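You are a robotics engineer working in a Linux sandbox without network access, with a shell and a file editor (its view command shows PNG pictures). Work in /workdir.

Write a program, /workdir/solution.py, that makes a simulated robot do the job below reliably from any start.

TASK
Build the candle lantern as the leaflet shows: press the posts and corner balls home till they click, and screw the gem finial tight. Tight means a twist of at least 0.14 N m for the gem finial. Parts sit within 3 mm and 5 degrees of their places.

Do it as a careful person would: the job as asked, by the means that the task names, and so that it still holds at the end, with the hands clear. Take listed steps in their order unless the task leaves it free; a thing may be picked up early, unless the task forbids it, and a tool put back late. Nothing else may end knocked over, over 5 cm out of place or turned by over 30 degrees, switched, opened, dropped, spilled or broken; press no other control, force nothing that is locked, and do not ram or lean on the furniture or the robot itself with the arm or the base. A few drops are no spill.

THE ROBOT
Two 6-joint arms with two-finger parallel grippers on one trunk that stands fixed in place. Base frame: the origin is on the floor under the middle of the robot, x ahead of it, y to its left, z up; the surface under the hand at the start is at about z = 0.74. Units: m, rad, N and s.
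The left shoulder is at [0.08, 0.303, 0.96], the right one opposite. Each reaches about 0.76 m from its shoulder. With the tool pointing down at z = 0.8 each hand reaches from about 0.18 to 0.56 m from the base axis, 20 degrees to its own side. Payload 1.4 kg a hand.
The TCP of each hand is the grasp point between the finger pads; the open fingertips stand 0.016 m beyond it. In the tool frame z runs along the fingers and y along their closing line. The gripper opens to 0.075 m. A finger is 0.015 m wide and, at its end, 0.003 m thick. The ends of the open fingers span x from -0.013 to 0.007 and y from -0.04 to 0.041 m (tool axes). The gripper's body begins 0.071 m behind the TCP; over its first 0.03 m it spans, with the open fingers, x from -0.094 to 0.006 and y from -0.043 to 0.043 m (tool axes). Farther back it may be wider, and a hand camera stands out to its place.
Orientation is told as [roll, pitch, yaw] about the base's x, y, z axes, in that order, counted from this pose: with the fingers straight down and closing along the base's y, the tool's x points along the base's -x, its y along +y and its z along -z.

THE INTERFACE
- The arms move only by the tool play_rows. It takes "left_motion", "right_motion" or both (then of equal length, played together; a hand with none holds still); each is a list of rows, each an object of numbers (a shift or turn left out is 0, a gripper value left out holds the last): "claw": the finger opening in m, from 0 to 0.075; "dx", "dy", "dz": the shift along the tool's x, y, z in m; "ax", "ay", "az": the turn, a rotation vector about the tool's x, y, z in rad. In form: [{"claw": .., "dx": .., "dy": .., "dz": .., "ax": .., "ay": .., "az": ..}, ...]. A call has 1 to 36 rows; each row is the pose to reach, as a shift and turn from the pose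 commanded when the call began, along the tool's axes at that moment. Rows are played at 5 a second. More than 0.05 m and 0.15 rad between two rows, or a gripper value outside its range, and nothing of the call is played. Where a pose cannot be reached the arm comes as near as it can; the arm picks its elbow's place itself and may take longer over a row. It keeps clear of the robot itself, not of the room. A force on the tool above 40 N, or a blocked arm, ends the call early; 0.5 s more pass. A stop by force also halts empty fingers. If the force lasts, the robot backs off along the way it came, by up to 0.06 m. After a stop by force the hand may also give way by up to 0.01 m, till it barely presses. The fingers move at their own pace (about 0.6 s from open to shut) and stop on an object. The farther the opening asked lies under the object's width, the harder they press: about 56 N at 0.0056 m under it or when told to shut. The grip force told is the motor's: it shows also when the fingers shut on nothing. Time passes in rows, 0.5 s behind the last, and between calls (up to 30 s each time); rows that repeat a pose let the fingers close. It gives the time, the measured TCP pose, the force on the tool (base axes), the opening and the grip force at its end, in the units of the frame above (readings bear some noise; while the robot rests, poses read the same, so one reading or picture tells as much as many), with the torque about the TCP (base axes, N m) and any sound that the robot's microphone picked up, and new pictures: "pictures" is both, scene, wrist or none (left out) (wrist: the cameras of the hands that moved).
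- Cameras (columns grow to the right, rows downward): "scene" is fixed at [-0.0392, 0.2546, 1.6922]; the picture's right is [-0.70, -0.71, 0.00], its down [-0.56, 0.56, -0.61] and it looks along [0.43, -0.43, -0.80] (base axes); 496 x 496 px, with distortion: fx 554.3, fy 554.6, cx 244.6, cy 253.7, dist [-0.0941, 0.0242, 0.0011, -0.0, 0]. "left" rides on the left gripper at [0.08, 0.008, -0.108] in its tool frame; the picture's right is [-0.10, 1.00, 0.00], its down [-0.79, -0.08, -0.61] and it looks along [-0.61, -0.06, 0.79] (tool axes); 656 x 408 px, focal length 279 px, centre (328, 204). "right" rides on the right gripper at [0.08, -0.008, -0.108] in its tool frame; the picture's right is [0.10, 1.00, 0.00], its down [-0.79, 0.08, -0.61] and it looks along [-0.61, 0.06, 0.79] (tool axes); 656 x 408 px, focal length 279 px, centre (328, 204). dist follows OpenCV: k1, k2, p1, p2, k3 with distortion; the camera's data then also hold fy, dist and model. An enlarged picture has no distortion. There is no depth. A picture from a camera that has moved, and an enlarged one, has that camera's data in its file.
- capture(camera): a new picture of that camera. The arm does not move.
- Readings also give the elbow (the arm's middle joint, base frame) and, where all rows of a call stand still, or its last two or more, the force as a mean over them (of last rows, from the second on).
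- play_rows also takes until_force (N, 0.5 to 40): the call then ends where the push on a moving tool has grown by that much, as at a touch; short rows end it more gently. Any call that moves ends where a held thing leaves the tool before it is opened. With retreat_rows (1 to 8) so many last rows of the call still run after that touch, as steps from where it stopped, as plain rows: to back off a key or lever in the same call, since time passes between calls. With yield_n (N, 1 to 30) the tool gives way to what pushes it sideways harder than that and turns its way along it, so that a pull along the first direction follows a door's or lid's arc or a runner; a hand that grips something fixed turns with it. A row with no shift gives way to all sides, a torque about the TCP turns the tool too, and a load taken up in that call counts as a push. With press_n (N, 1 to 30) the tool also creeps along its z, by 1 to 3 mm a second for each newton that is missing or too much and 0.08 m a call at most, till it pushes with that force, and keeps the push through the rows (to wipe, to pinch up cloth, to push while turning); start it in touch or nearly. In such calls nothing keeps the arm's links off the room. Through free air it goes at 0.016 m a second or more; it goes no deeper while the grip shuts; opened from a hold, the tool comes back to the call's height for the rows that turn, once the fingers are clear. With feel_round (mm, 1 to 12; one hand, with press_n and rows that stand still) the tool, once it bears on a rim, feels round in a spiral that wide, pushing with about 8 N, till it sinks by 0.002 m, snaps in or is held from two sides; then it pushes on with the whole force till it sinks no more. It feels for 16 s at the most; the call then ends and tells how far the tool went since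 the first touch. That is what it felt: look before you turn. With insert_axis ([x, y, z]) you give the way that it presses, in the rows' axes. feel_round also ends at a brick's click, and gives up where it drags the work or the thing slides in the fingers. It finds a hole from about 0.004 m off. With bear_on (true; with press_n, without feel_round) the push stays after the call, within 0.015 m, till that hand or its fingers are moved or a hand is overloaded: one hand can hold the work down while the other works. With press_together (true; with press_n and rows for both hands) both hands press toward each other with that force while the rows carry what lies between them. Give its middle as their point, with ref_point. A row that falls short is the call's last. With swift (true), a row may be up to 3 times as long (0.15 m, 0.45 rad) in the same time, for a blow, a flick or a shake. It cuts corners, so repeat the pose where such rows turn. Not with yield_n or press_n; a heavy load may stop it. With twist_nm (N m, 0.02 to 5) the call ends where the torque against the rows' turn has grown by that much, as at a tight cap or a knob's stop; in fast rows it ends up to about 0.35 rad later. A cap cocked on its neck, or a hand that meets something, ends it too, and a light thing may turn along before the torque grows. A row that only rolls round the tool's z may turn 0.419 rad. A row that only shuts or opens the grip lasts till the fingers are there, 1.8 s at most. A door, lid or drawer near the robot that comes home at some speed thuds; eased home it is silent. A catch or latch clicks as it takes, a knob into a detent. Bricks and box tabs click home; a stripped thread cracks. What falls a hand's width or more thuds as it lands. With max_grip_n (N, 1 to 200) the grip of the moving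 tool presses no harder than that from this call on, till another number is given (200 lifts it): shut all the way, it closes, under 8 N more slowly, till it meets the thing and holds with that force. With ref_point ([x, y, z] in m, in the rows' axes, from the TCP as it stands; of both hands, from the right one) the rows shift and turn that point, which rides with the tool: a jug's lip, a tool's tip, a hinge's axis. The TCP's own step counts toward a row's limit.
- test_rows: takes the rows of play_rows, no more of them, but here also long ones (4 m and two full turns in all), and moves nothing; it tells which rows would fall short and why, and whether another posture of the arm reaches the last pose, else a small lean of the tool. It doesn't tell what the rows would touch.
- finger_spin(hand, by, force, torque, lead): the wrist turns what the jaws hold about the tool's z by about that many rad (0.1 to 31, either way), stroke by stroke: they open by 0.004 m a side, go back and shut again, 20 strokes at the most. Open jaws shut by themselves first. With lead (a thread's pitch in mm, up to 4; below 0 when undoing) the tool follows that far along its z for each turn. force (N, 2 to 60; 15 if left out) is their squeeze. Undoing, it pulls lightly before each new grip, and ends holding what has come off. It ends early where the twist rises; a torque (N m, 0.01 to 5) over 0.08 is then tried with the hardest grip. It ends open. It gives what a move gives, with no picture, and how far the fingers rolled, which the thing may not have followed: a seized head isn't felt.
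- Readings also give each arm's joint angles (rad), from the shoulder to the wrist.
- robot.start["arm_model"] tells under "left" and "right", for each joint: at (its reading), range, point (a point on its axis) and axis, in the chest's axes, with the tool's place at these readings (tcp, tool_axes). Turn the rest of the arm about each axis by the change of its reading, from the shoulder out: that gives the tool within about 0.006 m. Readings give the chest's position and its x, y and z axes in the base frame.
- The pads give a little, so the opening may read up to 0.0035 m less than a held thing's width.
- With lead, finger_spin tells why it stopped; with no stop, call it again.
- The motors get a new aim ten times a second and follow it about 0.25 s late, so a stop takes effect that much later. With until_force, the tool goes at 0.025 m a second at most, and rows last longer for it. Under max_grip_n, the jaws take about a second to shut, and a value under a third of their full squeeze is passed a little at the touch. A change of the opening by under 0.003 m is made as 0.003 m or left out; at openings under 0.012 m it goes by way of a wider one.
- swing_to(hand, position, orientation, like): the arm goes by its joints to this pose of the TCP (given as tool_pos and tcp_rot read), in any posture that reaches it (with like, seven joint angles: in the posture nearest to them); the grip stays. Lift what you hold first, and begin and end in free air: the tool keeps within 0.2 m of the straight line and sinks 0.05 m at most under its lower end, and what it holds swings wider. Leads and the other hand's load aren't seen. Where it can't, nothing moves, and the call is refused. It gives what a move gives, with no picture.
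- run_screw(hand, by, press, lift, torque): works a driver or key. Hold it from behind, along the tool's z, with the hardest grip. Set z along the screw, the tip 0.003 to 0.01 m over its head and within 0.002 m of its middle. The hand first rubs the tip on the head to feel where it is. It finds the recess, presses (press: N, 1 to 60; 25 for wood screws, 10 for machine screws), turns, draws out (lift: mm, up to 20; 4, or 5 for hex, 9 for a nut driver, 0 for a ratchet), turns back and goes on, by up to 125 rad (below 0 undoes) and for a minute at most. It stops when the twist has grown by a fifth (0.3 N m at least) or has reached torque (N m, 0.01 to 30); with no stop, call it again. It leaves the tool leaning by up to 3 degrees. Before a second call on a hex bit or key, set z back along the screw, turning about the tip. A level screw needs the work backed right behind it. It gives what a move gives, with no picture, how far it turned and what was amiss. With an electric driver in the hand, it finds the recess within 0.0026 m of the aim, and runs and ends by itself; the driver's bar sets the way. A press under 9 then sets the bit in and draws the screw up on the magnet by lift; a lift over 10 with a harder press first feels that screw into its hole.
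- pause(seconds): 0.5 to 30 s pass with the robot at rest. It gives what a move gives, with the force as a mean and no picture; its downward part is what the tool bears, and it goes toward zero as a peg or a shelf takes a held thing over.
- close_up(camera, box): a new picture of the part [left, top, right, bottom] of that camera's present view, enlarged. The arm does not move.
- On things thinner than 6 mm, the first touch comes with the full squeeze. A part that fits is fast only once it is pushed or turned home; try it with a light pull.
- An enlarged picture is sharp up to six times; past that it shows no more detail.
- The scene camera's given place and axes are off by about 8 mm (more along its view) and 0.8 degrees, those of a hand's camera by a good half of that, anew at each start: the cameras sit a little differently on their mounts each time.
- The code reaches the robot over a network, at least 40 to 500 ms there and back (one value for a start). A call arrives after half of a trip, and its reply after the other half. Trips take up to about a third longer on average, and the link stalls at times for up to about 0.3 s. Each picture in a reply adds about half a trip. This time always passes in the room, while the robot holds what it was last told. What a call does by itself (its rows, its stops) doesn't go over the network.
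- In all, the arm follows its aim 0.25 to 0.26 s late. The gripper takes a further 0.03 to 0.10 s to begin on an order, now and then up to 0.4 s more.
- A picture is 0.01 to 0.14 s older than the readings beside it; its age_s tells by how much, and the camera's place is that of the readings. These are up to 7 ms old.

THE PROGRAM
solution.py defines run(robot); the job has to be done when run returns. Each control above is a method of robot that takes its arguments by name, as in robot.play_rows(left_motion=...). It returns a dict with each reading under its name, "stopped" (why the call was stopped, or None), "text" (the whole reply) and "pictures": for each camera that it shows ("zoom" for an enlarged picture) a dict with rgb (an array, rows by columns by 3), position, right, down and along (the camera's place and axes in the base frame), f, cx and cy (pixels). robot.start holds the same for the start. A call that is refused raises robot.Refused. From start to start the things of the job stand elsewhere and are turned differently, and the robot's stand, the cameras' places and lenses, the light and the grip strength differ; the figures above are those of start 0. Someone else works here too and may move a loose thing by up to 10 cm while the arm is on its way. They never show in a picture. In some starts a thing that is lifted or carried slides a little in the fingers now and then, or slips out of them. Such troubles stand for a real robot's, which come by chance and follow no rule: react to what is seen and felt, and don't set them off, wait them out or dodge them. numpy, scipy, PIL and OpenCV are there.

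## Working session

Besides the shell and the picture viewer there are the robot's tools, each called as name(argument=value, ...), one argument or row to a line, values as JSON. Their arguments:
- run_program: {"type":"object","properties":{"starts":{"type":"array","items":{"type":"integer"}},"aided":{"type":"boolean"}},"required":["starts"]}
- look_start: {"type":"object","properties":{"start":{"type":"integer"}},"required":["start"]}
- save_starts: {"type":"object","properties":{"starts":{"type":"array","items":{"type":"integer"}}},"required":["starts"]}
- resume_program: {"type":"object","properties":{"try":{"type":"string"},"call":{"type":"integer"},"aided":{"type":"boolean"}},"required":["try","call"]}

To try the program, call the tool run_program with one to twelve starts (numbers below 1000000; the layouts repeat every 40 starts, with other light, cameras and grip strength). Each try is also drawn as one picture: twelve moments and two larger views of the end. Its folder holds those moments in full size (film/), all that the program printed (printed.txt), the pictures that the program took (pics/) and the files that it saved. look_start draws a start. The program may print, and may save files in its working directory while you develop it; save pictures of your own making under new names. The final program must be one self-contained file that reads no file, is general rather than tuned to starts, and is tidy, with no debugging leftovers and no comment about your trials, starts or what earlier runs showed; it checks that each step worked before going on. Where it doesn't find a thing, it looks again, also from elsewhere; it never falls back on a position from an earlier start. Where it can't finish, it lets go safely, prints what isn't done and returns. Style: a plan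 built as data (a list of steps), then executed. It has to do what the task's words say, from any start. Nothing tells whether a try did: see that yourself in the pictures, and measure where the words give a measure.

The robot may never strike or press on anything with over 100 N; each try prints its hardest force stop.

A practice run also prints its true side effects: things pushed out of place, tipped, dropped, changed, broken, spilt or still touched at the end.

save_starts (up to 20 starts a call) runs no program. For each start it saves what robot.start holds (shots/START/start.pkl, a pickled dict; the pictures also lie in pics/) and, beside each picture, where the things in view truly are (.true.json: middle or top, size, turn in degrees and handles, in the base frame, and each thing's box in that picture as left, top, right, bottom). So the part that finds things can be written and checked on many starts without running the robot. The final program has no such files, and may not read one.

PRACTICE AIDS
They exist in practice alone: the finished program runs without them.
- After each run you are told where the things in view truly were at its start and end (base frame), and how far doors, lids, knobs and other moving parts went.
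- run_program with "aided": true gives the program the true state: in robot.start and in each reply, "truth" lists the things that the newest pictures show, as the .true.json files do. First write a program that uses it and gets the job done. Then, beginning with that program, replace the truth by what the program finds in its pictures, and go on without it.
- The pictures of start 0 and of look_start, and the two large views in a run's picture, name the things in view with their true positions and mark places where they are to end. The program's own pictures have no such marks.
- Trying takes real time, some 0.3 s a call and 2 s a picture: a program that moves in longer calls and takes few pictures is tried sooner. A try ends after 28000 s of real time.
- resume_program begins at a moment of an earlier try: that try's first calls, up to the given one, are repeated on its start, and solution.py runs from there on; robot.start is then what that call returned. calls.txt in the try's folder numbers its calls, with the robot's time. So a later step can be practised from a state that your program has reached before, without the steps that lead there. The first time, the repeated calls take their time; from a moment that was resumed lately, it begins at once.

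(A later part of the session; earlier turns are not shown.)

```bash
cd /workdir; cat src/i_station.py
```

```text
# ---------------------------------------------------------------------------
# The work station: getting about, looking and searching
# ---------------------------------------------------------------------------

KIT = {"plinth": PLINTH, "rack": FULL_RACK, "frame": FRAME, "roof": ROOF, "cup": CUP, "candle": CANDLE, "finial": FINIAL,
       **{f"ball {n}": BALL for n in (1, 2, 3, 4)}, "tray": TRAY, **{f"post {n}": POST for n in (1, 2, 3, 4)},
       "mirror": MIRROR, **{f"pane {n}": PANE for n in (1, 2, 3)}}
LEAFLET = Shape().solid([(x, y, z) for y in (-900, 900) for x, z in ((155, 0), (293, 260), (400, 0), (400, 260))])
UNSEEN = Shape().solid(box_corners((160, 700), (-900, 900), (740, 880))).add(LEAFLET, pose((0.33, 0, TABLE)))
TABLE_SPOTS = np.array(list(itertools.product(np.arange(0.13, 0.66, 0.02), np.arange(-0.8, 0.7, 0.02), (TABLE + 0.015,))))
ON_TABLE = spread(np.array([2.5, 2.5, 0.1]) * MM, np.array([0.05, 0.05, 2.5]) * DEG)
PUSHED = spread(np.array([20, 20, 1]) * MM, np.array([0.4, 0.4, 12]) * DEG)
LOOSE = spread(2.5 * MM, 3 * DEG)
IN_SEAT = spread(0.4 * MM, 1.2 * DEG)
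SURE = {FULL_RACK: 0.46, RACK: 0.45, TRAY: 0.5, BALL: 0.45, PLINTH: 0.52, FINIAL: 0.52}

# What is left of a body that is no longer seen: where it was, and what may still stand there.
Trace = collections.namedtuple("Trace", "parent middle ghosts")
# One way to do a thing: what it costs, the arm, the tool poses that it takes, and what else belongs to it.
Choice = collections.namedtuple("Choice", "cost arm tools details")


def edgewise(camera, body, shift, angle):
    """A pane that is seen edge-on tells little of how it lies in its own plane: a spread of this much in that plane.
    For all else, none."""
    T = body.pose()
    flat = body.kind in (MIRROR, PANE) and abs(unit(T[:3, 3] - camera.pose()[:3, 3]) @ T[:3, 1]) < 0.25
    return flat * both(T) @ spread(shift * (X + Z), angle * Y) @ both(T).T


class Station:
    def __init__(self, robot):
        self.robot, self.belief, self.rng = robot, Belief(), np.random.default_rng(0)
        self.arms = [Arm(robot, self.belief, name) for name in ("right", "left")]
        self.bodies = {name: Body(self.belief, kind, name) for name, kind in KIT.items()}
        self.plinth, self.rack, self.stocked = self.bodies["plinth"], self.bodies["rack"], False
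        self.gold = np.zeros(len(PANE_SLOTS))   # how golden the pane in each slot has looked so far
        self.lost, self.aim, self.shunned = {}, None, []
        self.front = math.inf   # the table is known to reach this near to the robot
        for arm in self.arms:
            arm.grip(14 * MM)
            self.look(arm, [arm])

    def other(self, arm):
        return self.arms[arm is self.arms[0]]

    def located(self):
        return [body for body in self.bodies.values() if body.root().parent]

    def missing(self):
        return [body for body in self.bodies.values() if not body.parent]

    def holder(self):
        return next((arm for arm in self.arms if arm.held), None)

    def lose(self, body, why="is not where it should be"):
        """Gives up where a body is; it will be searched for around there."""
        ghosts = [(thing.shape, thing.pose()) for thing in self.located() if body in thing.line()]
        T, parent, body.parent = body.pose(), body.parent, None
        middle = moved(T, body.kind.middle)
        if parent in self.arms:
            parent.held, parent, ghosts, body.T = None, None, [], T
        self.lost[body] = Trace(parent, middle, ghosts)
        raise Trouble(f"the {body.name} {why}")

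    # Getting about

    def room(self, arm=None, without=(), other_at=None):
        """What stands on the table; for a given arm also the other arm, where it is or with its tool at a pose."""
        things = [(body.shape, body.pose()) for body in self.located()
                  if body not in without and body.root().parent is self.belief]
        things += [ghost for trace in self.lost.values() for ghost in trace.ghosts]
        things.append((LEAFLET, pose(self.rack.T[:3, 3])) if self.rack.parent else (UNSEEN, np.eye(4)))
        other = arm and self.other(arm)
        return Room(things, other and other.obstacle(other.pose() if other_at is None else other_at), self.shunned)

    def travel(self, arm, T, claw=None):
        """Takes the tool to T along a free path; where the robot will not follow it, along one farther from the other arm."""
        self.aim = arm.chain, T
        room = self.room(arm)
        early = claw if room.clearance(arm.chain, arm.posture()[None], arm.spheres(claw))[0] > 0 else None
        for room.wariness in (2.4, 2.4, 5, 1):
            path = room.path(arm.chain, arm.posture(), arm.chain.solve(T)[0], arm.spheres(early), self.rng)
            if path and arm.swing([arm.joints_for(arm.chain.tool(q))[0] for q in path], early):
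                raise Trouble(f"the {arm.name} arm was stopped ({arm.reply['stopped']})")
            if np.linalg.norm(gap(T, arm.pose()) * (1, 1, 1, 0.05, 0.05, 0.05)) < 16 * MM:
                return arm.grip(claw) if claw != early else None
            log("NOT THERE", path and len(path), gap(T, arm.pose()) / U, arm.q, arm.joints_for(T), arm.reply[arm.name + "_joint angles"])
        raise Trouble(f"the {arm.name} arm finds no way to its place")

    def park(self, arm, first=True):
        """Takes the arm to its own side; if its way is barred, the other arm goes before it."""
        side = np.sign(arm.chain.base[1])
        T = tool_pose((0.23, 0.54 * side, 1.0), 0.9 * side)
        try:
            if np.linalg.norm(gap(T, arm.pose())[:3]) > 0.05:
                self.travel(arm, T)
        except Trouble:
            if not first:
                raise
            for mover in (self.other(arm), arm):
                self.park(mover, False)

    def choose(self, choices, tries=30):
        """The cheapest choice that the robot agrees to, if any; a refusal also counts against the choices like it."""
        choices = [choice for choice in choices if choice.cost < NEVER]
        costs, ends = np.array([choice.cost for choice in choices]), np.array([choice.tools[-1] for choice in choices])
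        for _ in range(min(tries, len(choices))):
            best = costs.argmin()
            _, arm, tools, _ = choices[best]
            if not self.other(arm).held:
                self.park(self.other(arm))
            if arm.reaches(tools):
                return choices[best]
            costs += 2 * likeness(ends, tools[-1]) * [choice.arm is arm for choice in choices]
            costs[best] = math.inf

    # Looking

    def screens(self, camera, body, T=None):
        """All that may stand between a camera and a body."""
        eye = camera.pose()[:3, 3]
        middle, radius = (body.pose()[:3, 3], 0.05) if body in self.arms else (
            moved(body.pose() if T is None else T, body.kind.middle), body.kind.radius)
        screens = [(arm.shape, arm.pose(), (0.8 if arm.camera is camera else 2) * MM)
                   for arm in self.arms if arm is not body and np.linalg.norm(arm.pose()[:3, 3] - eye) < 0.45]
        screens.append((STAND, np.eye(4), 0))
        for thing in self.located():
            centre = moved(thing.pose(), thing.kind.middle)
            nearest = eye + (middle - eye) * np.clip((centre - eye) @ (middle - eye) / np.sum((middle - eye) ** 2), 0, 1)
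            if thing is not body and np.linalg.norm(centre - nearest) < radius + thing.kind.radius and thing.kind is not TRAY:
                screens.append((thing.shape, thing.pose(), -MM if thing is getattr(body, "parent", None) else 0.6 * MM))
        return screens

    def learn(self, camera, body, fit):
        """Takes a fit into the belief; a body that is not where it was thought to be has shifted."""
        if body.kind is BALL and fit.T[:3, 2] @ body.pose()[:3, 2] < 0.97:
            body.T = pose(body.T[:3, 3], (inv(body.parent.pose()) @ fit.T)[:3, :3])
            body.loosen(spread(0, 10 * DEG))
        sight = fit.T[:3, 3] - camera.pose()[:3, 3]
        bias = spread(0.1 * MM, 0.15 * DEG) + block_diag(0.004 ** 2 * np.outer(sight, sight), np.zeros((3, 3)))
        soften = np.linalg.inv(np.eye(6) + fit.info @ (bias + edgewise(camera, body, 2 * MM, 2 * DEG)))
        info, pull = soften @ fit.info, soften @ (fit.info @ gap(fit.T, body.pose()) + fit.pull)
        for looser in (1, 4, 25, 0):
            H, cov = self.belief.relation(body, camera)
            weighed = np.linalg.solve(np.eye(6) + info @ cov, pull)
            fit.surprise = weighed @ cov @ weighed
            if fit.surprise < 22 or not looser or body in self.arms:
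                break
            for shifted in {body, body.root()}:
                shifted.loosen(looser * shifted.play)
        self.belief.update(H, info, pull)

    def measure(self, camera, picture, body, strict=False):
        """Fits a body to the picture near where it is expected. None if it is out of sight, else whether it is there."""
        cov, screens = 3 * self.belief.relation(body, camera)[1] + spread(0.5 * MM, 0.5 * DEG), self.screens(camera, body)
        play = np.zeros((6, 6))
        for link in {body, body.root()} if body not in self.arms else ():
            outer = carry(link.pose(), body.pose()) @ both(link.parent.pose())
            play += outer @ link.play @ outer.T
        sure = SURE.get(body.kind, 0.56)
        stiffness = edgewise(camera, body, 0.4 / MM, 0.6 / DEG)
        near, far = (np.linalg.inv(np.linalg.inv(cov + more * play) + stiffness) for more in (1, 12))
        fit = fit_part(picture, camera.pose(), body, body.pose(), near, screens)
        if fit.support < sure + 0.1 and fit.seen > 0.12:
            farther = fit_part(picture, camera.pose(), body, body.pose(), far, screens)
            fit = farther if farther.support > max(sure, fit.support + 0.08) else fit
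        self.fit = fit  #dev
        if fit.seen < (0.4 if strict and fit.support < 0.7 else 0.22 if body.kind in (MIRROR, PANE) else 0.12):
            return None
        astray = np.linalg.norm(gap(fit.T, body.pose())[:3]) > 15 * MM
        if astray and fit.seen < 0.3 and fit.support < sure + 0.2:
            return None
        there = bool(fit.support > sure - (0 if strict or astray else 0.12))
        if there:
            self.learn(camera, body, fit)
        return there

    def look(self, arm, *groups, strict=False):
        """One close picture for each group of bodies; tells for each body what measure does."""
        seen = {}
        for group in groups:
            points = [moved(body.pose(), np.vstack(body.shape.corners[:2] + body.shape.corners[4:6] if body in self.arms
                                                   else body.shape.corners)) for body in group]
            picture = arm.camera.shoot(np.vstack(points), 4.5)
            for body in group:
                seen[body] = self.measure(arm.camera, picture, body, strict)
        return seen

    # Searching

    def vacant(self, spots):
        """Whether a thing that is still missing could lie at each spot."""
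        free = np.all((spots[:, :2] > TABLE_SPOTS[0, :2]) & (spots[:, :2] < TABLE_SPOTS[-1, :2]), axis=1)
        for body in self.located():
            if body.parent is self.belief and body.kind not in (RACK, TRAY):
                free &= np.linalg.norm(spots - moved(body.T, body.kind.middle), axis=1) > 0.6 * body.kind.radius
        return free & (LEAFLET.distance(spots - self.rack.T[:3, 3]) > 0 if self.rack.parent else True)

    def underlying(self, spots):
        """Whether the tray of the loose parts could have its middle at each spot."""
        parts = [body.T[:2, 3] for body in self.located() if body.parent is self.belief and body.kind not in FLAT]
        return np.linalg.norm(spots[:, :2] - np.mean(parts or [(0, 0)], axis=0), axis=1) < 0.15 * (len(parts) > 3)

    def ends_match(self, camera, picture, T):
        """How much better the ends of the mat suit the rack at T than one place along, where it looks much the same."""
        points = moved(T, MAT_ENDS.reshape(-1, 3))
        slate = picture.share(SLATE, picture.project(moved(inv(camera.pose()), points))[:, None])
        votes = ((slate - 0.35) * camera.covers(camera.parent.pose()[None], points, 2)[0]).reshape(4, -1).mean(1)
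        return min(votes[0] - votes[1], votes[2] - votes[3])

    def examine(self, camera, wide, body, guess):
        """The best fit of a missing body to a close picture of a place, over all the ways that it can lie."""
        kind, middle = body.kind, moved(guess, body.kind.middle)
        picture, guesses = wide, [guess]
        if kind.radius < 0.12:
            picture = camera.shoot(middle + 1.2 * kind.radius * np.vstack([np.eye(3), -np.eye(3)]))
            near = sightings(picture, camera.pose(), kind, kind.rests,
                             lambda spots: np.linalg.norm(spots - middle, axis=1) < 8 * MM + 0.25 * kind.radius)
            guesses = [T for _, T in near[:2 * len(kind.rests)]] or guesses
        if kind is FULL_RACK:
            guesses = [max((guess @ pose(places * RACK_PITCH * MM * X) for places in (0, -1, 1)),
                           key=lambda T: self.ends_match(camera, wide, T))]
        J = camera.jacobian()[3:5]
        askew, sight = math.sqrt(np.trace(J @ self.belief.cov @ J.T)), middle - camera.pose()[:3, 3]
        lean = math.hypot(askew, (0.5 if kind in FLAT else 9) * DEG)
        cov = spread(2 * MM + 0.02 * kind.radius, (lean, lean, 6 * DEG))
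        cov[:3, :3] += np.outer(sight, sight) * (0.02 ** 2 + askew ** 2)
        screens = self.screens(camera, body, guess)
        fits = [(fit_part(picture, camera.pose(), body, T, cov, screens, 2), T) for T in guesses]
        fit, T = max(fits, key=lambda entry: entry[0].evidence)
        T = min([T] + [T @ echo for echo in kind.echoes], key=lambda place: np.linalg.norm(gap(fit.T, place)[:3]))
        self.picture, self.fit = picture, fit  #dev
        fit.colour = picture.share(kind.tint, picture.project(moved(inv(camera.pose()) @ fit.T, kind.core)))
        return fit, T, picture

    def identify(self, camera, wide, bodies, rests):
        """Looks in a picture for missing bodies of one kind."""
        kind = bodies[0].kind
        allowed = self.underlying if kind is TRAY else self.vacant
        for score, guess in sightings(wide, camera.pose(), kind, kind.rests[:rests], allowed)[:len(bodies) + 3]:
            middle = moved(guess, kind.middle)[None]
            hidden = any(shape.hides(moved(inv(T), camera.pose()[:3, 3]), moved(inv(T), middle), 2 * MM)[0]
                         for shape, T, _ in self.screens(camera, bodies[0], guess)) and kind.radius < 0.12
            if score < 0.3 or hidden or not allowed(middle)[0]:
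                continue
            fit, T, picture = self.examine(camera, wide, bodies[0], guess)
            if (fit.support > SURE.get(kind, 0.6) and fit.seen > (0.4 if kind is FULL_RACK else 0.58)
                    and fit.colour > (0.4 if kind is TRAY else 0.65) and (kind is not FULL_RACK or self.ends_match(camera, wide, fit.T) > 0.1)):
                body, flat = bodies.pop(0), kind in FLAT
                self.lost.pop(body, None)
                if kind is PLINTH:
                    same = min((pose(R=R) for R in QUARTERS), key=lambda quarter: abs(yaw_of(inv(body.T) @ T @ quarter)))
                    T, fit = T @ same, fit_part(picture, camera.pose(), body, fit.T @ same, IN_SEAT, ())
                lean = (0.05 if flat else 8) * DEG
                body.put(self.belief, T, spread((0.05, 0.05, (0.1 if flat else 5) * MM), (lean, lean, 15 * DEG)),
                         ON_TABLE if flat else LOOSE)
                self.learn(camera, body, fit)
                if kind is FULL_RACK:
                    body.kind = RACK
                    for post, hole in zip([post for post in self.missing() if post.kind is POST], POST_HOLES):
                        post.put(body, hole, IN_SEAT)
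                if not bodies:
                    return

    def look_again(self, arm, wide, body):
        """A body that seemed gone may be found at its old place from another side, or near it with all that it bears."""
        (body.parent, middle, ghosts), before, camera = self.lost[body], body.T, arm.camera
        shown = body in self.located() and camera.lens.shows(moved(inv(camera.pose()), middle), 40)
        found = shown and self.look(arm, [body], strict=True)[body]
        if shown and not found and len(ghosts) > 1 and body.parent is self.belief:
            whole = functools.reduce(lambda shape, ghost: shape.add(ghost[0], inv(ghosts[0][1]) @ ghost[1]), ghosts, Shape())
            fingers = [(arm.shape, arm.pose(), MM)]
            fit = max((fit_shape([wide], camera.pose(), whole, nudged(before, np.r_[x, y, 0, 0, 0, 0]), PUSHED, fingers)
                       for x, y in itertools.product((-0.05, 0, 0.05), repeat=2)), key=lambda entry: entry.evidence)
            log("WHOLE", fit.support, fit.seen, gap(fit.T, before) / U)
            body.T = nudged(before, gap(fit.T, before) * (1, 1, 0, 0, 0, 1))
            body.loosen(ON_TABLE)
            found = self.look(arm, [body], strict=True)[body]
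        if found:
            del self.lost[body]
        else:
            body.parent, body.T = None, before

    def stock_rack(self, camera, picture):
        """The rack's slots hold the panes; the golden one is the mirror."""
        borders = [moved(self.rack.T @ slot, PANE.core) for slot in PANE_SLOTS]
        if min(camera.covers(camera.parent.pose()[None], border).mean() for border in borders) > 0.5:
            self.gold += [picture.share(GOLD, picture.project(moved(inv(camera.pose()), border))) for border in borders]
        self.stocked = np.sort(self.gold)[-1] > 1.5 * np.sort(self.gold)[-2] + 0.35
        panes = [body for body in self.bodies.values() if body.kind in (MIRROR, PANE)]
        for pane, slot in zip(panes, np.argsort(-self.gold)) if self.stocked else ():
            pane.put(self.rack, PANE_SLOTS[slot], spread(np.array([0.5, 2, 0.3]) * MM, np.array([0.2, 2.5, 0.6]) * DEG))

    def find_front(self, arm, picture):
        """Follows the bright table top from the rack towards the robot, as far as this picture shows it."""
        xs = self.rack.T[0, 3] - np.arange(0.14, 0.3, 0.004)
        spots = np.array(list(itertools.product(xs, np.arange(-0.5, 0.4, 0.01), (TABLE,))))
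        shown = arm.camera.covers(arm.pose()[None], spots).reshape(len(xs), -1)
        bright = picture.share(TOP, picture.project(moved(inv(arm.camera.pose()), spots))[:, None]).reshape(len(xs), -1)
        top = (bright * shown).sum(1) > np.maximum(7, 0.4 * shown.sum(1))
        self.front = min(self.front, xs[np.argmin(np.r_[top[2:], False]) + 1])

    def settle(self, body):
        """A loose thing rests on the table or on a mat; at a mat's edge it is at least no lower than the table."""
        T = body.pose()
        corners = moved(T, body.kind.corners)
        ground = Room([(mat.shape, mat.T) for mat in self.located() if mat.kind in (RACK, TRAY)]).heights(corners)[:, 0]
        above = corners[:, 2] - ground.min()
        if body.parent is self.belief and -15 * MM < above.min() < 7 * MM * (np.ptp(ground) < MM):
            H = body.jacobian()[2:3] + np.cross(corners[above.argmin()] - T[:3, 3], UP) @ body.jacobian()[3:]
            info = np.array([[(1.2 * MM) ** -2]])
            self.belief.update(H, info, info[0] * -above.min())

    def viewpoints(self, arm, spots=TABLE_SPOTS, most=200):
        """Tool poses high over the table, and how well each shows each of the spots."""
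        side, draw = np.sign(arm.chain.base[1]), self.rng.uniform
        tools = np.array([tool_pose(arm.chain.base * [1, 1, 0] + turn(UP * swing) @ (draw(0.2, 0.42), 0, draw(0.97, 1.05)),
                                    swing + draw(-1.8, 1.8), draw(-0.45, 0.2))
                          for swing in side * draw(-1.2, 1.0, 900)])
        tools = tools[self.room().costs(arm.chain, tools, arm.spheres(), least=18 * MM) < 2][:most]
        distances = np.linalg.norm(spots - (tools @ arm.camera.T)[:, None, :3, 3], axis=-1)
        return [(arm, T) for T in tools], arm.camera.covers(tools, spots) * np.clip(2.6 - 4.5 * distances, 0, 1)

    def visit(self, arm, T):
        """Takes a wide picture from a viewpoint, if the arm can go there, and measures the large bodies in it."""
        self.park(self.other(arm))
        if arm.reaches([T]):
            self.travel(arm, T, None if arm.opening < 20 * MM else 14 * MM)
            wide = arm.camera.shoot()
            for body in self.located():
                if body.kind in FLAT:
                    self.measure(arm.camera, wide, body, strict=True)
            return wide

    def calibrate(self, step):
        """Each camera looks at the plinth in postures that differ much, which shows how the arms truly stand."""
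        for arm in self.arms:
            views, shown = self.viewpoints(arm, moved(self.plinth.pose(), skin(PLINTH)), None)
            postures, novelty = arm.chain.solve(np.array([T for _, T in views]))[0] * (2, 3, 2, 2, 2, 1), 1
            for _ in range(3):
                best = (shown.mean(1) ** 3 * novelty).argmax()
                novelty = np.minimum(novelty, np.linalg.norm(postures - postures[best], axis=1) / 3)
                if self.visit(*views[best]):
                    self.look(arm, [self.plinth], strict=True)
        return True

    def search(self, wanted):
        """Looks from one place after another till the wanted bodies are found."""
        if not wanted:
            return
        views, shown = zip(*(self.viewpoints(arm) for arm in self.arms if not arm.held))
        views, shown = sum(views, []), np.vstack(shown)
        eyes = np.array([(T @ arm.camera.T)[:3, 3] for arm, T in views])
        chances = 0.1 + np.exp(-np.sum((TABLE_SPOTS - (0.4, -0.12, TABLE)) ** 2 / np.array([0.2, 0.5, 1]) ** 2, axis=1))
        for trace in self.lost.values():
            chances += 30 * np.exp(-np.sum((TABLE_SPOTS - trace.middle)[:, :2] ** 2, axis=1) / 0.13 ** 2)
        for attempt in range(16):
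            if all(body.parent for body in wanted):
                return
            if self.rack.parent and not self.stocked:
                chances += np.linalg.norm(TABLE_SPOTS - moved(self.rack.T, RACK.middle), axis=1) < 0.12
            best = (shown @ (chances * self.vacant(TABLE_SPOTS))).argmax()
            arm, T = views[best]
            chances *= 1 - 0.75 * shown[best]
            shown[np.linalg.norm(eyes - eyes[best], axis=1) < 0.07] *= 0.4
            wide = self.visit(arm, T)
            if not wide:
                continue
            for body in list(self.lost):
                self.look_again(arm, wide, body)
            for kind in dict.fromkeys(body.kind for body in self.missing()):
                bodies = [body for body in self.missing() if body.kind is kind]
                if kind is MIRROR and self.rack.parent and not self.stocked:
                    self.stock_rack(arm.camera, wide)
                elif bodies and (self.rack.parent or kind in (PLINTH, FULL_RACK)) and (self.stocked or kind is not PANE):
                    self.identify(arm.camera, wide, bodies, 1 if kind is FINIAL else None)
            if self.rack.parent:
                self.find_front(arm, wide)
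                log("FRONT", self.front / MM, (self.rack.T[0, 3] - self.front) / MM)
        self.bodies = {name: body for name, body in self.bodies.items() if body.parent or body.kind is not TRAY}
        unfound = [body.name for body in wanted if body in self.missing()]
        if unfound:
            raise Trouble("cannot find the " + ", ".join(unfound))
```

```bash
cd /workdir; cat src/j_grasps.py src/l_plan.py
```

```text
# ---------------------------------------------------------------------------
# Choosing grasps
# ---------------------------------------------------------------------------

GAPE = 13 * MM          # the fingers open this much wider than a part to take it
SLACK = 7 * MM          # and this much to let it go
HOVER = 18 * MM         # a part is brought this high over the mouth of its seat
HAND_OVER = 6.0         # what passing a part to the other hand costs
REGRASP = 4.0           # what standing it on the table to take it anew costs
FIRST_TURN = 40 * DEG
TIPS = 6 * MM           # the opening at which the fingertips press on a part
FINGERTIP = np.array([-0.5, 0, 15.7]) * MM


def standoff(kind, grasp):
    """How far back from a grasp the fingers are well clear of the part."""
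    return float(np.clip(FINGER[0, 0] * MM - moved(inv(grasp), kind.corners)[:, 2].min() + 18 * MM, 35 * MM, 70 * MM))


def steepness(tools):
    return (np.arccos(np.clip(-tools[..., 2, 2], -1, 1)) / 0.65) ** 2


def spheres_at(opening):
    return hand_spheres(round(min(opening, WIDEST) / MM))


def jaws(kind, gape):
    """Spheres for the hand, both while it holds a part and when it is opened by the gape."""
    shut = spheres_at(kind.width - MM)
    return np.vstack([spheres_at(kind.width + gape), shut[shut[:, 2] > 0]])


@functools.lru_cache(maxsize=None)
def awkwardness(kind, slant=0):
    """The cost of each grasp by itself: only the fingers' pads may touch the part."""
    opening = round((kind.width + SLACK) / MM) + 3 * bool(slant)
    spheres = hand_spheres(opening)
    free = [min((kind.shape.distance(moved(grasp, spheres[:, :3])) - spheres[:, 3]).min(),
                hand_hull(opening).distance(moved(inv(grasp), skin(kind))).min())
            for grasp in kind.slanted(kind.grasps, slant)]
    return np.where(np.array(free) > 0.3 * MM, kind.awkward + bool(slant) + (slant / 8) ** 2, NEVER)


def crowding(kind, grasp, others):
    """The cost of a second hand at each of the other grasps while one holds the part; either may open and back off."""
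    hull, facing = hand_hull(round(kind.width / MM - 1)), inv(grasp) @ others
    free = np.where(facing[:, 2, 2] < 0.4, 1.0, 0.0)
    for gape, back in ((-MM, 0), (GAPE, 0), (GAPE / 2, 0), (GAPE, 10 * MM)):
        spheres = (spheres_at(kind.width + gape) - (0, 0, back, 0)).astype(np.float32)
        for ways in (facing, np.linalg.inv(facing)):
            clear = free > MM
            points = spheres[:, :3] @ ways[clear, :3, :3].transpose(0, 2, 1) + ways[clear, None, :3, 3]
            apart = hull.distance(points.reshape(-1, 3)).reshape(-1, len(spheres)) - spheres[:, 3]
            free[clear] = np.minimum(free[clear], apart.min(1))
    return np.where(free > MM, 14 * MM / (np.abs(free) + 0.5 * MM), NEVER)


@functools.lru_cache(maxsize=None)
def pair_costs(kind):
    """For each two grasps, the cost of passing the part from the first to the second."""
    usable = np.flatnonzero(awkwardness(kind) < NEVER)
    turns = kind.turns[::max(1, len(kind.turns) // 4)]
    costs = np.full((len(kind.grasps),) * 2, NEVER)
    for first in usable:
        seconds = usable[usable >= first]
        costs[first, seconds] = costs[seconds, first] = crowding(
            kind, kind.grasps[first], (turns[:, None] @ kind.grasps[seconds]).reshape(-1, 4, 4)).reshape(len(turns), -1).min(0)
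    return costs + awkwardness(kind) + HAND_OVER


def pick_costs(room, arm, kind, place, gape=GAPE, slant=0):
    """By turn and grasp, in a room without the part."""
    tools = place @ kind.turns[:, None] @ kind.slanted(kind.grasps, slant)
    blind = room.blind((backed(0.03)(tools) @ arm.camera.T)[..., :3, 3], tools[..., :3, 3])
    costs = room.costs(arm.chain, tools, jaws(kind, gape), [backed(0.05), lifted(0.035)])
    return costs + steepness(tools) + awkwardness(kind, slant) + 4 * blind


def place_costs(room, arm, kind, seats, grasps):
    """By seat and grasp; the finial must also be turned a little at once, to take the thread."""
    tools = raised(seats, kind.drop)[:, None] @ grasps
    lifts = [lifted(kind.entry + HOVER), backed(0.035)]
    if kind is FINIAL:
        lifts.append(lambda T: swivelled(-FIRST_TURN, seats[0, :3, 3]) @ T)
    blind = room.blind((lifts[0](tools) @ arm.camera.T)[..., :3, 3], raised(seats, kind.entry)[:, None, :3, 3])
    return room.costs(arm.chain, tools, jaws(kind, SLACK), lifts) + steepness(tools) + 2 * blind


def stands(room, arms, front, kind, attitude):
    """A few poses on level, free ground, within easy reach, for a part that is turned like attitude."""
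    T = pose(R=attitude[:3, :3]) @ pose(-kind.middle)
    points = moved(T, kind.corners)
    radius = np.linalg.norm(points[:, :2], axis=1).max()
    disc = np.array([turn(UP * 2.4 * k) @ X * radius * math.sqrt(k / 80) for k in range(81)])
    spots = TABLE_SPOTS[TABLE_SPOTS[:, 0] > max(front + radius + 0.03, 0.24)] * (1, 1, 0)
    ground = room.heights(spots[:, None] + disc)
    spots[:, 2] = ground[:, 0, 0] - points[:, 2].min()
    level = (ground[..., 4].max(1) - ground[..., 0].min(1) < MM) & (ground[:, 0, 0] < TABLE + MAT + MM)
    costs = sum(((np.linalg.norm((spots - arm.chain.base)[:, :2], axis=1) - 0.32) / 0.12) ** 2 for arm in arms)
    costs, found = costs + 30 * (ground[..., -1].max(1) - ground[:, 0, 0]) + NEVER * ~level, []
    while len(found) < 4 and costs.min() < NEVER:
        found.append(pose(spots[costs.argmin()]) @ T)
        costs += NEVER * (np.linalg.norm(spots - spots[costs.argmin()], axis=1) < 0.07)
    return found


def pokes(room, arm, top):
    """Choices for pressing down on a point with the tips of the empty fingers."""
    ways = itertools.product(np.arange(24) * 15 * DEG, np.arange(-3, 4) * 10 * DEG)
    tools = np.array([tool_pose(top, yaw, tilt) @ pose(-FINGERTIP) for yaw, tilt in ways])
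    costs = room.costs(arm.chain, raised(tools, 5 * MM), spheres_at(TIPS), [lifted(0.03)]) + 3 * steepness(tools)
    return [Choice(cost, arm, [raised(T, 0.03), T], None) for cost, T in zip(costs, tools)]


def strokes(room, arm, part):
    """Choices of a grasp from which a part can be turned clockwise, and of how far."""
    kind, notch = part.kind, 15 * DEG
    grasps = np.array([yawed(-k * notch) for k in range(24)])[:, None] @ kind.grasps
    tools = part.pose() @ grasps
    costs = room.costs(arm.chain, tools, jaws(kind, GAPE), [backed(0.04)]) + steepness(tools) + awkwardness(kind)
    found = []
    for first, grasp in itertools.product(range(0, 24, 24 // kind.spins), range(len(kind.grasps))):
        way = np.roll(costs[:, grasp], -first)[:17]
        for count in range(2, np.argmax(np.r_[way, NEVER] >= NEVER)):
            poses = np.roll(tools[:, grasp], -first, axis=0)[:count + 1]
            found.append(Choice(way[:count + 1].mean() - 0.4 * count, arm, poses, (grasps[first, grasp], count * notch)))
    return found


def meetings(room, giver, taker, options, costs, rng):
    """Choices of a place in the air where the taker can come to one of the options."""
    part, count = giver.held, 8000
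    places = np.tile(np.eye(4), (count, 1, 1))
    places[:, :3, :3] = Rotation.random(count, rng).as_matrix()
    places[:, :3, 3] = rng.uniform((0.24, -0.14, 0.93), (0.44, 0.14, 1.1), (count, 3))
    tools = places @ pose(-part.kind.pad)
    keep = (giver.chain.solve(tools)[1] > 0.15) & (tools[:, 2, 2] < 0.3)
    places, best = tools[keep] @ part.T, np.argsort(costs)[:40]
    best = best[costs[best] < NEVER]
    reached = np.minimum(*(taker.chain.solve(way(places[:, None] @ options[best]))[1] for way in (backed(0), backed(0.045))))
    rough = np.where(reached > 0.12, costs[best] + 0.012 / np.maximum(reached, 0.1) ** 2 + 4 * places[:, 2:3, 3], NEVER)
    where, which = np.unravel_index(np.argsort(rough, axis=None)[:min(400, (rough < NEVER).sum())], rough.shape)
    total = (costs[best[which]] + room.costs(giver.chain, places[where] @ inv(part.T), giver.spheres(), least=15 * MM)
             + room.costs(taker.chain, places[where] @ options[best[which]], spheres_at(part.kind.width + GAPE),
                          [backed(0.045)], 15 * MM))
    return [Choice(cost, giver, [places[at] @ inv(part.T)], options[best[k]]) for cost, at, k in zip(total, where, which)]


def lookouts(rooms, arm, points, facing, screen, rng):
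    """Tool poses from which the arm's camera sees the points, if it can along facing and past the screen (shape,
    pose), the best first."""
    count, camera, middle = 6000, arm.camera, points.mean(0)
    spots = camera.lens.rays(rng.uniform((90, 70), (570, 320), (count, 2))) * rng.uniform(0.19, 0.36, (count, 1))
    tools = np.tile(np.eye(4), (count, 1, 1))
    tools[:, :3, :3] = Rotation.from_euler("xyz", rng.uniform((-0.9, -1.7, -3.2), (0.9, 1.7, 3.2), (count, 3))).as_matrix() @ FINGERS_DOWN
    tools[:, :3, 3] = middle - np.einsum("nij,nj->ni", tools[:, :3, :3], moved(camera.T, spots))
    tools = tools[(arm.chain.solve(tools)[1] > 0.15) & (np.minimum(tools, tools @ camera.T)[:, 0, 3] > 0.14)]
    eyes = (tools @ camera.T)[:, :3, 3]
    costs = (12 * (1 - camera.covers(tools, points).mean(1)) + 6 * (1 - np.abs(unit(eyes - middle) @ facing))
             + 8 * np.linalg.norm(eyes - middle, axis=1) + 6 * rooms[0].blind(eyes, middle))
    best = np.argsort(costs)[:150]
    costs = costs[best] + sum(room.costs(arm.chain, tools[best], spheres_at(14 * MM), least=19 * MM) for room in rooms) / 2
    shape, place = screen
    costs += [6 * shape.hides(moved(inv(place), eye), moved(inv(place), points)).mean() for eye in eyes[best]]
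    log("LOOKOUTS", len(tools), np.sort(costs)[:4])
    return [tools[best[k]] for k in np.argsort(costs)[:6] if costs[k] < 14]


# ---------------------------------------------------------------------------
# The plan
# ---------------------------------------------------------------------------

Step = collections.namedtuple("Step", "name skill kind mate seat within pushes guide", defaults=(None, None, None, MM, (), None))


def seat_at(x, y, z, quarter=0):
    return pose(np.array([x, y, z]) * MM, QUARTERS[quarter])


FAR_TO_NEAR = {"far left": (1, 1), "far right": (1, -1), "near left": (-1, 1), "near right": (-1, -1)}
PLAN = [
    Step("arms calibrated", Builder.calibrate),
    Step("plinth within reach", Builder.bring_near),
    Step("cup in the ring", Builder.assemble, CUP, "plinth", seat_at(0, 0, 20)),
    Step("candle in the cup", Builder.assemble, CANDLE, "cup", seat_at(0, 0, 4)),
    *(Step(f"{corner} post", Builder.assemble, POST, "plinth", seat_at(50 * x, 50 * y, 20), pushes=(18, 26, 32))
      for corner, (x, y) in FAR_TO_NEAR.items()),
    Step("mirror pane at the back", Builder.assemble, MIRROR, "plinth", seat_at(50, 0, 20, 1), guide=POST),
    Step("left lattice pane", Builder.assemble, PANE, "plinth", seat_at(0, 50, 20), guide=POST),
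    Step("right lattice pane", Builder.assemble, PANE, "plinth", seat_at(0, -50, 20), guide=POST),
    Step("front lattice pane", Builder.assemble, PANE, "plinth", seat_at(-50, 0, 20, 1), guide=POST),
    Step("top frame", Builder.assemble, FRAME, "plinth", seat_at(0, 0, 120), guide=POST),
    *(Step(f"{corner} ball", Builder.assemble, BALL, "frame", seat_at(53 * x, 53 * y, 22.3), pushes=(12, 20, 28))
      for corner, (x, y) in FAR_TO_NEAR.items()),
    Step("roof", Builder.assemble, ROOF, "frame", seat_at(0, 0, 14.3)),
    Step("gem finial on its stud", Builder.assemble, FINIAL, "roof", raised(seat_at(0, 0, 37.5), THREAD), 0.7 * MM),
    Step("gem finial screwed tight", Builder.tighten, FINIAL, "roof", seat_at(0, 0, 37.5), 0.7 * MM),
]
HIGH_SEATS = [(step.kind, step.seat) for step in PLAN if step.kind in (MIRROR, PANE)] + [(FINIAL, seat_at(0, 0, 178))]
MOVES, SETBACKS = 70, 12    # the most that one step may take


def carry_out(builder, step):
    """Works on a step until it reports that it is done; after a setback it looks again and goes on from there."""
    setbacks, builder.shunned = [], []
    for _ in range(MOVES):
        missing = builder.missing()
        try:
            builder.search(missing)
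            if step.skill(builder, step):
                return
        except (Trouble, builder.robot.Refused) as trouble:
            log("TROUBLE", step.name, ":", trouble)
            setbacks += [str(trouble)] * (4 if builder.missing() and missing else 1)
            builder.shunned += [builder.aim] if builder.aim else []
            if len(setbacks) >= SETBACKS:
                break
    raise Trouble(setbacks[-1] if setbacks else "it does not come to an end")


def withdraw(builder):
    """Puts down what the hands hold and takes them away from the work."""
    for arm in builder.arms * 2:
        try:
            if arm.held:
                builder.put_down(arm)
            builder.park(arm)
        except (Trouble, builder.robot.Refused) as trouble:
            print(f"While clearing the {arm.name} hand: {trouble}.")


def run(robot):
    builder = Builder(robot)
    left = list(PLAN)
    try:
        while left:
            carry_out(builder, left[0])
            left.pop(0)
    except Trouble as trouble:
        print(f"Stopped at '{left[0].name}': {trouble}.")
    withdraw(builder)
    print("Not done: " + "; ".join(step.name for step in left) + "." if left else "The lantern is built.")
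```

```bash
cd /workdir; sed -n 1,290p src/k_skills.py
```

```text
# ---------------------------------------------------------------------------
# Handling the parts
# ---------------------------------------------------------------------------

class Fitting:
    """A part in a hand, the seat that it is to go into, and the bodies beside the seat that guide it."""

    def __init__(self, arm, mate, seat, guides=()):
        self.arm, self.part, self.mate, self.seat, self.guides = arm, arm.held, mate, seat, list(guides)
        self.viewers, self.watched = [arm], False

    def tool(self, height, aside=(0, 0)):
        """The tool pose that has the part so high over its seat."""
        return pose(np.r_[aside, height]) @ self.mate.pose() @ self.seat @ inv(self.part.T)

    def miss(self):
        """How far the part is from its seat, as shift and turn."""
        return gap(self.part.pose(), self.mate.pose() @ self.seat)

    def point(self):
        return self.part.T[:3, 3]

    def doubt(self):
        """The deviation of the sideways miss."""
        return math.sqrt(np.linalg.eigvalsh(self.arm.belief.relation(self.part, self.mate)[1][:2, :2])[-1])


class Handler(Station):
    def steer(self, arm, goal, point=(0, 0, 0), within=(1, 1, 2), stride=8 * MM, hop=0):
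        """Brings the tool to a pose in free air, till a point that rides with it is within so many mm of its place, and
        tells how far off it is. With a hop it comes from above, so that the joints need not reverse to go on down."""
        aim = goal
        for attempt in range(4):
            if arm.glide(aim, stride, [raised(aim, hop)] if hop else []):
                raise Trouble(f"the {arm.name} hand was stopped ({arm.reply['stopped']})")
            miss = moved(goal, point) - moved(arm.pose(), point)
            close = np.abs(miss) < np.array(within) * MM
            if close.all() or np.linalg.norm(miss) > (8 if attempt else 13) * MM:
                break
            aim = pose(-miss * np.where(close, 1, 0.15)) @ goal
        return miss

    def approach(self, arm, part, grasp, gape):
        """Comes up to a part with open fingers, looking on the way."""
        planned, far = part.pose() @ grasp, standoff(part.kind, grasp)
        self.travel(arm, backed(far)(planned), min(part.kind.width + gape, WIDEST))
        if part.parent is self.rack:
            self.look(arm, [self.rack])
        for distance in (far - 14 * MM, 0):
            seen = self.look(arm, [part], [arm])[part]
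            shift = gap(part.pose() @ grasp, planned)
            if not seen and part.parent not in self.arms:
                arm.glide(backed(far)(planned))
                self.lose(part)
            if part.kind is BALL and np.linalg.norm(shift[3:]) > 5 * DEG:
                grasp = inv(part.pose()) @ pose(part.pose()[:3, 3], planned[:3, :3]) @ pose(-BALL.pad)
                shift = gap(part.pose() @ grasp, planned)
            if np.linalg.norm(shift[:3]) > 15 * MM or np.linalg.norm(shift[3:]) > 14 * DEG:
                arm.glide(backed(far)(planned))
                raise Trouble(f"the {part.name} lies otherwise than it seemed")
            within = (1.5, 1.5, 7) if distance else (0.8, 0.8, 1) if part.parent in self.arms else (1.2, 1.2, 1.5)
            miss = self.steer(arm, backed(distance)(part.pose() @ grasp), within=within)
        if np.linalg.norm(miss) > 5 * MM or miss @ planned[:3, 2] > max(2.5 * MM, FINGER[0, 0] * MM - part.kind.pad[2] - 4 * MM):
            arm.glide(backed(far)(planned))
            raise Trouble(f"the fingers do not get round the {part.name}")
        return grasp

    def close(self, arm, part, grasp, askew=False):
        """Shuts the fingers on a part, which they centre and square up between them; lightly, if they come askew."""
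        kind = part.kind
        widest = (part.parent.opening if part.parent in self.arms else kind.width) + (10 if askew else 1) * MM
        arm.grip(0, LIGHT_GRIP if askew else FULL_GRIP)
        if not kind.narrowest < arm.opening < widest:
            arm.grip(kind.width + GAPE)
            arm.glide(backed(standoff(kind, grasp))(arm.pose()))
            part.loosen(4 * part.play)
            raise Trouble(f"the fingers did not get hold of the {part.name}")
        pinch = grasp @ pose(kind.pad)
        step = gap(inv(arm.pose()) @ part.pose() @ pinch, pose(kind.pad)) * (1, 0, 1, kind is BALL, 1, kind is BALL)
        T = nudged(pose(kind.pad), step) @ inv(pinch)
        lever = carry(pose(kind.pad), T)
        cov, play = (lever @ spread(np.array(shifts) * MM, np.array(turns) * DEG) @ lever.T for shifts, turns in (
            ((1.2, 0.3, 1.2), (8, 8, 8) if kind is BALL else (1, 2.5, 1)), ((1.5, 0.2, 1.5), (0.7, 3, 0.7))))
        part.put(arm, T, cov, play)
        arm.held = part

    def check_hold(self, arm, viewer=None):
        """Looks at what the hand holds: it may have slid in the fingers, or out of them."""
        part, viewer = arm.held, viewer or arm
        part.loosen(0.05 * part.play)
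        if arm.opening < 0.75 * part.kind.narrowest:
            self.lose(part)
        if self.look(viewer, [part])[part] is False:
            part.loosen(16 * part.play)
            self.look(viewer, [part])

    def pick(self, arm, part, grasp, gape, slant):
        """A part that is taken askew swings into line with the fingers as it comes free."""
        kind = part.kind
        height = max(0.035, kind.entry + HOVER) if part.parent is self.plinth else 0.035
        grasp = kind.slanted(self.approach(arm, part, kind.slanted(grasp, slant), gape), -slant)
        self.close(arm, part, grasp, bool(slant))
        arm.glide(raised(arm.pose(), height), 6 * MM)
        if slant:
            arm.grip(None)
            part.loosen(part.play)
        self.check_hold(arm)

    def let_go(self, arm):
        """Opens the fingers and draws the hand back from the part, in a way that the arm can go."""
        part = arm.held
        distance, arm.held = standoff(part.kind, inv(part.T)), None
        arm.grip(part.kind.width + SLACK)
        start = arm.pose()
        for way in (UP - start[:3, 2], UP, -start[:3, 2]):
            arm.glide(pose(unit(way) * distance) @ start, 8 * MM)
            if np.linalg.norm(gap(arm.pose(), start)[:3]) > 0.7 * distance:
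                break

    def lower(self, fitting, height, aside, push=7):
        """Takes the part down to a height over its seat, or till it bears even a push; tells how high it then is."""
        arm = fitting.arm
        for _ in range(20):
            before = fitting.miss()[2]
            goal = max(height, before - np.clip(12 * arm.give(fitting.point()), 10 * MM, 24 * MM))
            arm.glide(fitting.tool(goal, aside), 5 * MM, touching=True)
            if goal == height or before - fitting.miss()[2] < 3 * MM:
                break
        if fitting.miss()[2] > height + 3 * MM:
            arm.press(push, fitting.point())
        log("DOWN", fitting.miss() / U)
        return fitting.miss()[2]

    def ways_down(self, arm, places):
        """Choices for setting the held part down at one of the (pose, further cost) pairs, turned in any way."""
        room, part, choices = self.room(), arm.held, []
        for place, further in places:
            turned = np.array([swivelled(k * 15 * DEG, moved(place, part.kind.middle)) @ place
                               for k in range(1 if part.kind is PLINTH else 24)])
            costs = place_costs(room, arm, part.kind, turned, inv(part.T)[None])[:, 0] + further
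            choices += [Choice(cost, arm, [raised(T, 0.03) @ inv(part.T), T @ inv(part.T)], T) for cost, T in zip(costs, turned)]
        return choices

    def put_down(self, arm, choices=None):
        """Sets the held part on free ground: unless told where, as it rests best if the hand allows, else as it is held."""
        part, kind = arm.held, arm.held.kind
        choices = choices or self.ways_down(arm, [
            (place, further) for attitude, further in ((kind.rests[0], 0), (part.pose(), 20))
            for place in stands(self.room(), [arm], self.front, kind, attitude)])
        choice = self.choose(choices)
        if not choice:
            raise Trouble(f"there is no place to put the {part.name} down")
        self.travel(arm, choice.tools[0])
        self.check_hold(arm)
        fitting = Fitting(arm, self.belief, choice.details)
        self.steer(arm, fitting.tool(14 * MM), fitting.point(), (4, 4, 4))
        if abs(self.lower(fitting, -10 * MM, (0, 0), 0)) < 12 * MM:
            part.expect(self.belief, nudged(part.pose(), fitting.miss() * (0, 0, -1, 0, 0, 0)), [1, 1, 1.5 * MM, 1, 1, 1])
        there = pose(fitting.miss()[:3] * (1, 1, 0)) @ fitting.seat
        self.let_go(arm)
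        part.put(self.belief, there, *((2 * ON_TABLE, ON_TABLE) if kind in FLAT else (spread(3 * MM, 4 * DEG), LOOSE)))
        return self.look(arm, [part])[part] or self.lose(part)

    def meet(self, giver, options, costs):
        """Brings the held part to where the other hand can come to one of the options, and tells which."""
        choice = self.choose(meetings(self.room(), giver, self.other(giver), options, costs, self.rng), 10)
        if not choice:
            raise Trouble(f"the hands cannot meet at the {giver.held.name}")
        self.travel(giver, choice.tools[0])
        self.check_hold(giver)
        return choice.details

    def offers(self, giver, values):
        """The grasps in which the other hand could take the held part, and the cost of going on in that way."""
        part, kind = giver.held, giver.held.kind
        square = yawed(0 if kind.spins else math.atan2(*part.T[1, :2]))
        options = (inv(square) @ kind.turns[:, None] @ kind.grasps).reshape(-1, 4, 4)
        costs = np.tile(values + awkwardness(kind) + HAND_OVER, len(kind.turns))
        usable = costs < NEVER
        costs[usable] += crowding(kind, inv(part.T), options[usable])
        return options, costs

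    def hand_over(self, giver, options, costs):
        """Passes the held part to the other hand."""
        taker, part, kind = self.other(giver), giver.held, giver.held.kind
        grasp = self.meet(giver, options, costs)
        grasp = self.approach(taker, part, grasp, GAPE)
        distance = standoff(kind, inv(part.T))
        self.close(taker, part, grasp)
        giver.held = None
        giver.grip(kind.width + GAPE)
        giver.glide(backed(distance)(giver.pose()), 8 * MM)
        self.look(giver, [part])
        self.check_hold(taker)

    def inspect(self, arm):
        """Shows the underside of the held part to the other hand's camera."""
        viewer, part = self.other(arm), arm.held
        ways = itertools.product(np.arange(0, 2 * math.pi, 0.5), (0.45, 0.65))
        options = np.array([backed(0.04)(tool_pose((0, 0, 0), yaw, math.pi - tilt)) for yaw, tilt in ways])
        option = self.meet(arm, options, crowding(part.kind, inv(part.T), options))
        self.travel(viewer, part.pose() @ option, 30 * MM)
        self.look(viewer, [part])
        if self.unsure(part):
            raise Trouble(f"the hole of the {part.name} does not show")

    def unsure(self, ball):
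        """Whether it is still open which way the hole of a held ball points."""
        across = ball.pose()[:3, :2]
        return np.trace(across.T @ self.belief.relation(ball, ball.parent)[1][3:, 3:] @ across) > (4 * DEG) ** 2

    def routes(self, kind, seat, without, roundabout=True):
        """For each arm and grasp, the cost of getting a part into its seat from there; roundabout, also by way of the
        table or the other hand. Gives also the places on the table, each with the cost of going on from there."""
        room, places = self.room(without=without), []
        own = values = {arm: place_costs(room, arm, kind, seat @ kind.turns, kind.grasps).min(0) for arm in self.arms}
        if roundabout:
            for place in stands(room, self.arms, self.front, kind, np.eye(4)) if kind.stands and kind is not PLINTH else ():
                places.append((place, REGRASP + min((pick_costs(room, arm, kind, place) + own[arm]).min() for arm in self.arms)))
            own = values = {arm: np.min([own[arm]] + [place_costs(room, arm, kind, place @ kind.turns, kind.grasps).min(0) + further
                                                      for place, further in places], axis=0) for arm in self.arms}
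            for _ in range(2):
                values = {arm: np.minimum(own[arm], (pair_costs(kind) + values[self.other(arm)]).min(1)) for arm in self.arms}
        return values, places

    def fetch(self, parts, seat):
        """Picks up the one of the parts that is easiest to bring into the seat."""
        kind = parts[0].kind
        for part in parts:
            self.settle(part)
        for roundabout, gapes, slants, leeway, most in (
                (False, [GAPE], kind.slants, 0, REGRASP + 6), (True, [GAPE], kind.slants, 0, 30),
                (True, [GAPE, SLACK], kind.slants, 0, NEVER), (True, [GAPE, SLACK], {*kind.slants, -10, 10}, 3 * MM, NEVER)):
            values, choices = self.routes(kind, seat, parts, roundabout)[0], []
            for part in parts:
                room, T = self.room(without=[part]), part.pose()
                room.leeway = leeway
                for arm, gape, slant in itertools.product(self.arms, gapes, slants):
                    costs = pick_costs(room, arm, kind, T, gape, slant) + np.minimum(values[arm], 60) + 3 * (gape < GAPE)
                    for k, g in zip(*np.unravel_index(np.argsort(costs, axis=None)[:min(150, (costs < most).sum())], costs.shape)):
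                        grasp = kind.turns[k] @ kind.grasps[g]
                        tool = T @ kind.slanted(grasp, slant)
                        choices.append(Choice(costs[k, g], arm, [backed(standoff(kind, grasp))(tool), tool], (part, grasp, gape, slant)))
            choice = self.choose(choices)
            if choice:
                log("FETCH", choice.details[0].name, choice.arm.name, "cost %.1f" % choice.cost, "tilt %.0f" % (math.acos(-choice.tools[1][2, 2]) / DEG), choice.details[1][:3, 3] / MM, "slant", choice.details[3])
                return self.pick(choice.arm, *choice.details)
        self.lose(parts[0], "is where no hand can take it")

    def regrasp(self, arm, seat, direct):
        """Passes the held part on, or stands it on the table, if that costs less than going to the seat as it is held."""
        values, places = self.routes(arm.held.kind, seat, ())
        options, costs = self.offers(arm, values[self.other(arm)])
        ways = self.ways_down(arm, places)
        down = min([way.cost for way in ways], default=NEVER)
        log("REGRASP direct %.1f down %.1f over %.1f" % (direct, down, costs.min()), arm.held.T[:3, 2])
        if direct <= min(down, costs.min(), NEVER - 1):
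            return False
        if costs.min() < min(down, NEVER):
            self.hand_over(arm, options, costs)
        else:
            self.put_down(arm, ways if down < NEVER else None)
        return True


# ---------------------------------------------------------------------------
# Putting the lantern together
# ---------------------------------------------------------------------------

THREAD, PITCH = 6 * MM, 1 * MM      # of the stud that takes the finial
DOUBT = 1.0 * MM                    # beyond this, one camera does not tell well enough how a part stands to its seat
TWIST = 0.17                        # N m; tight is 0.14


class Builder(Handler):
    def __init__(self, robot):
        super().__init__(robot)
        self.seated, self.clicked, self.targets, self.bearing, self.resisted = {}, set(), [], 4.0, False

    def watch(self, fitting):
        """Has the free hand's camera look on from the side; tells whether it has newly come to do so."""
        arm, part, entry = fitting.arm, fitting.part, fitting.part.kind.entry
        if fitting.watched:
            return False
        fitting.watched = True
        viewer = self.other(arm)
        points = np.vstack([moved(fitting.tool(height) @ part.T, skin(part.kind)[:8]) for height in (entry + 6 * MM, entry / 2)])
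        rooms = [self.room(viewer, other_at=fitting.tool(height)) for height in (entry + HOVER, 0)]
```

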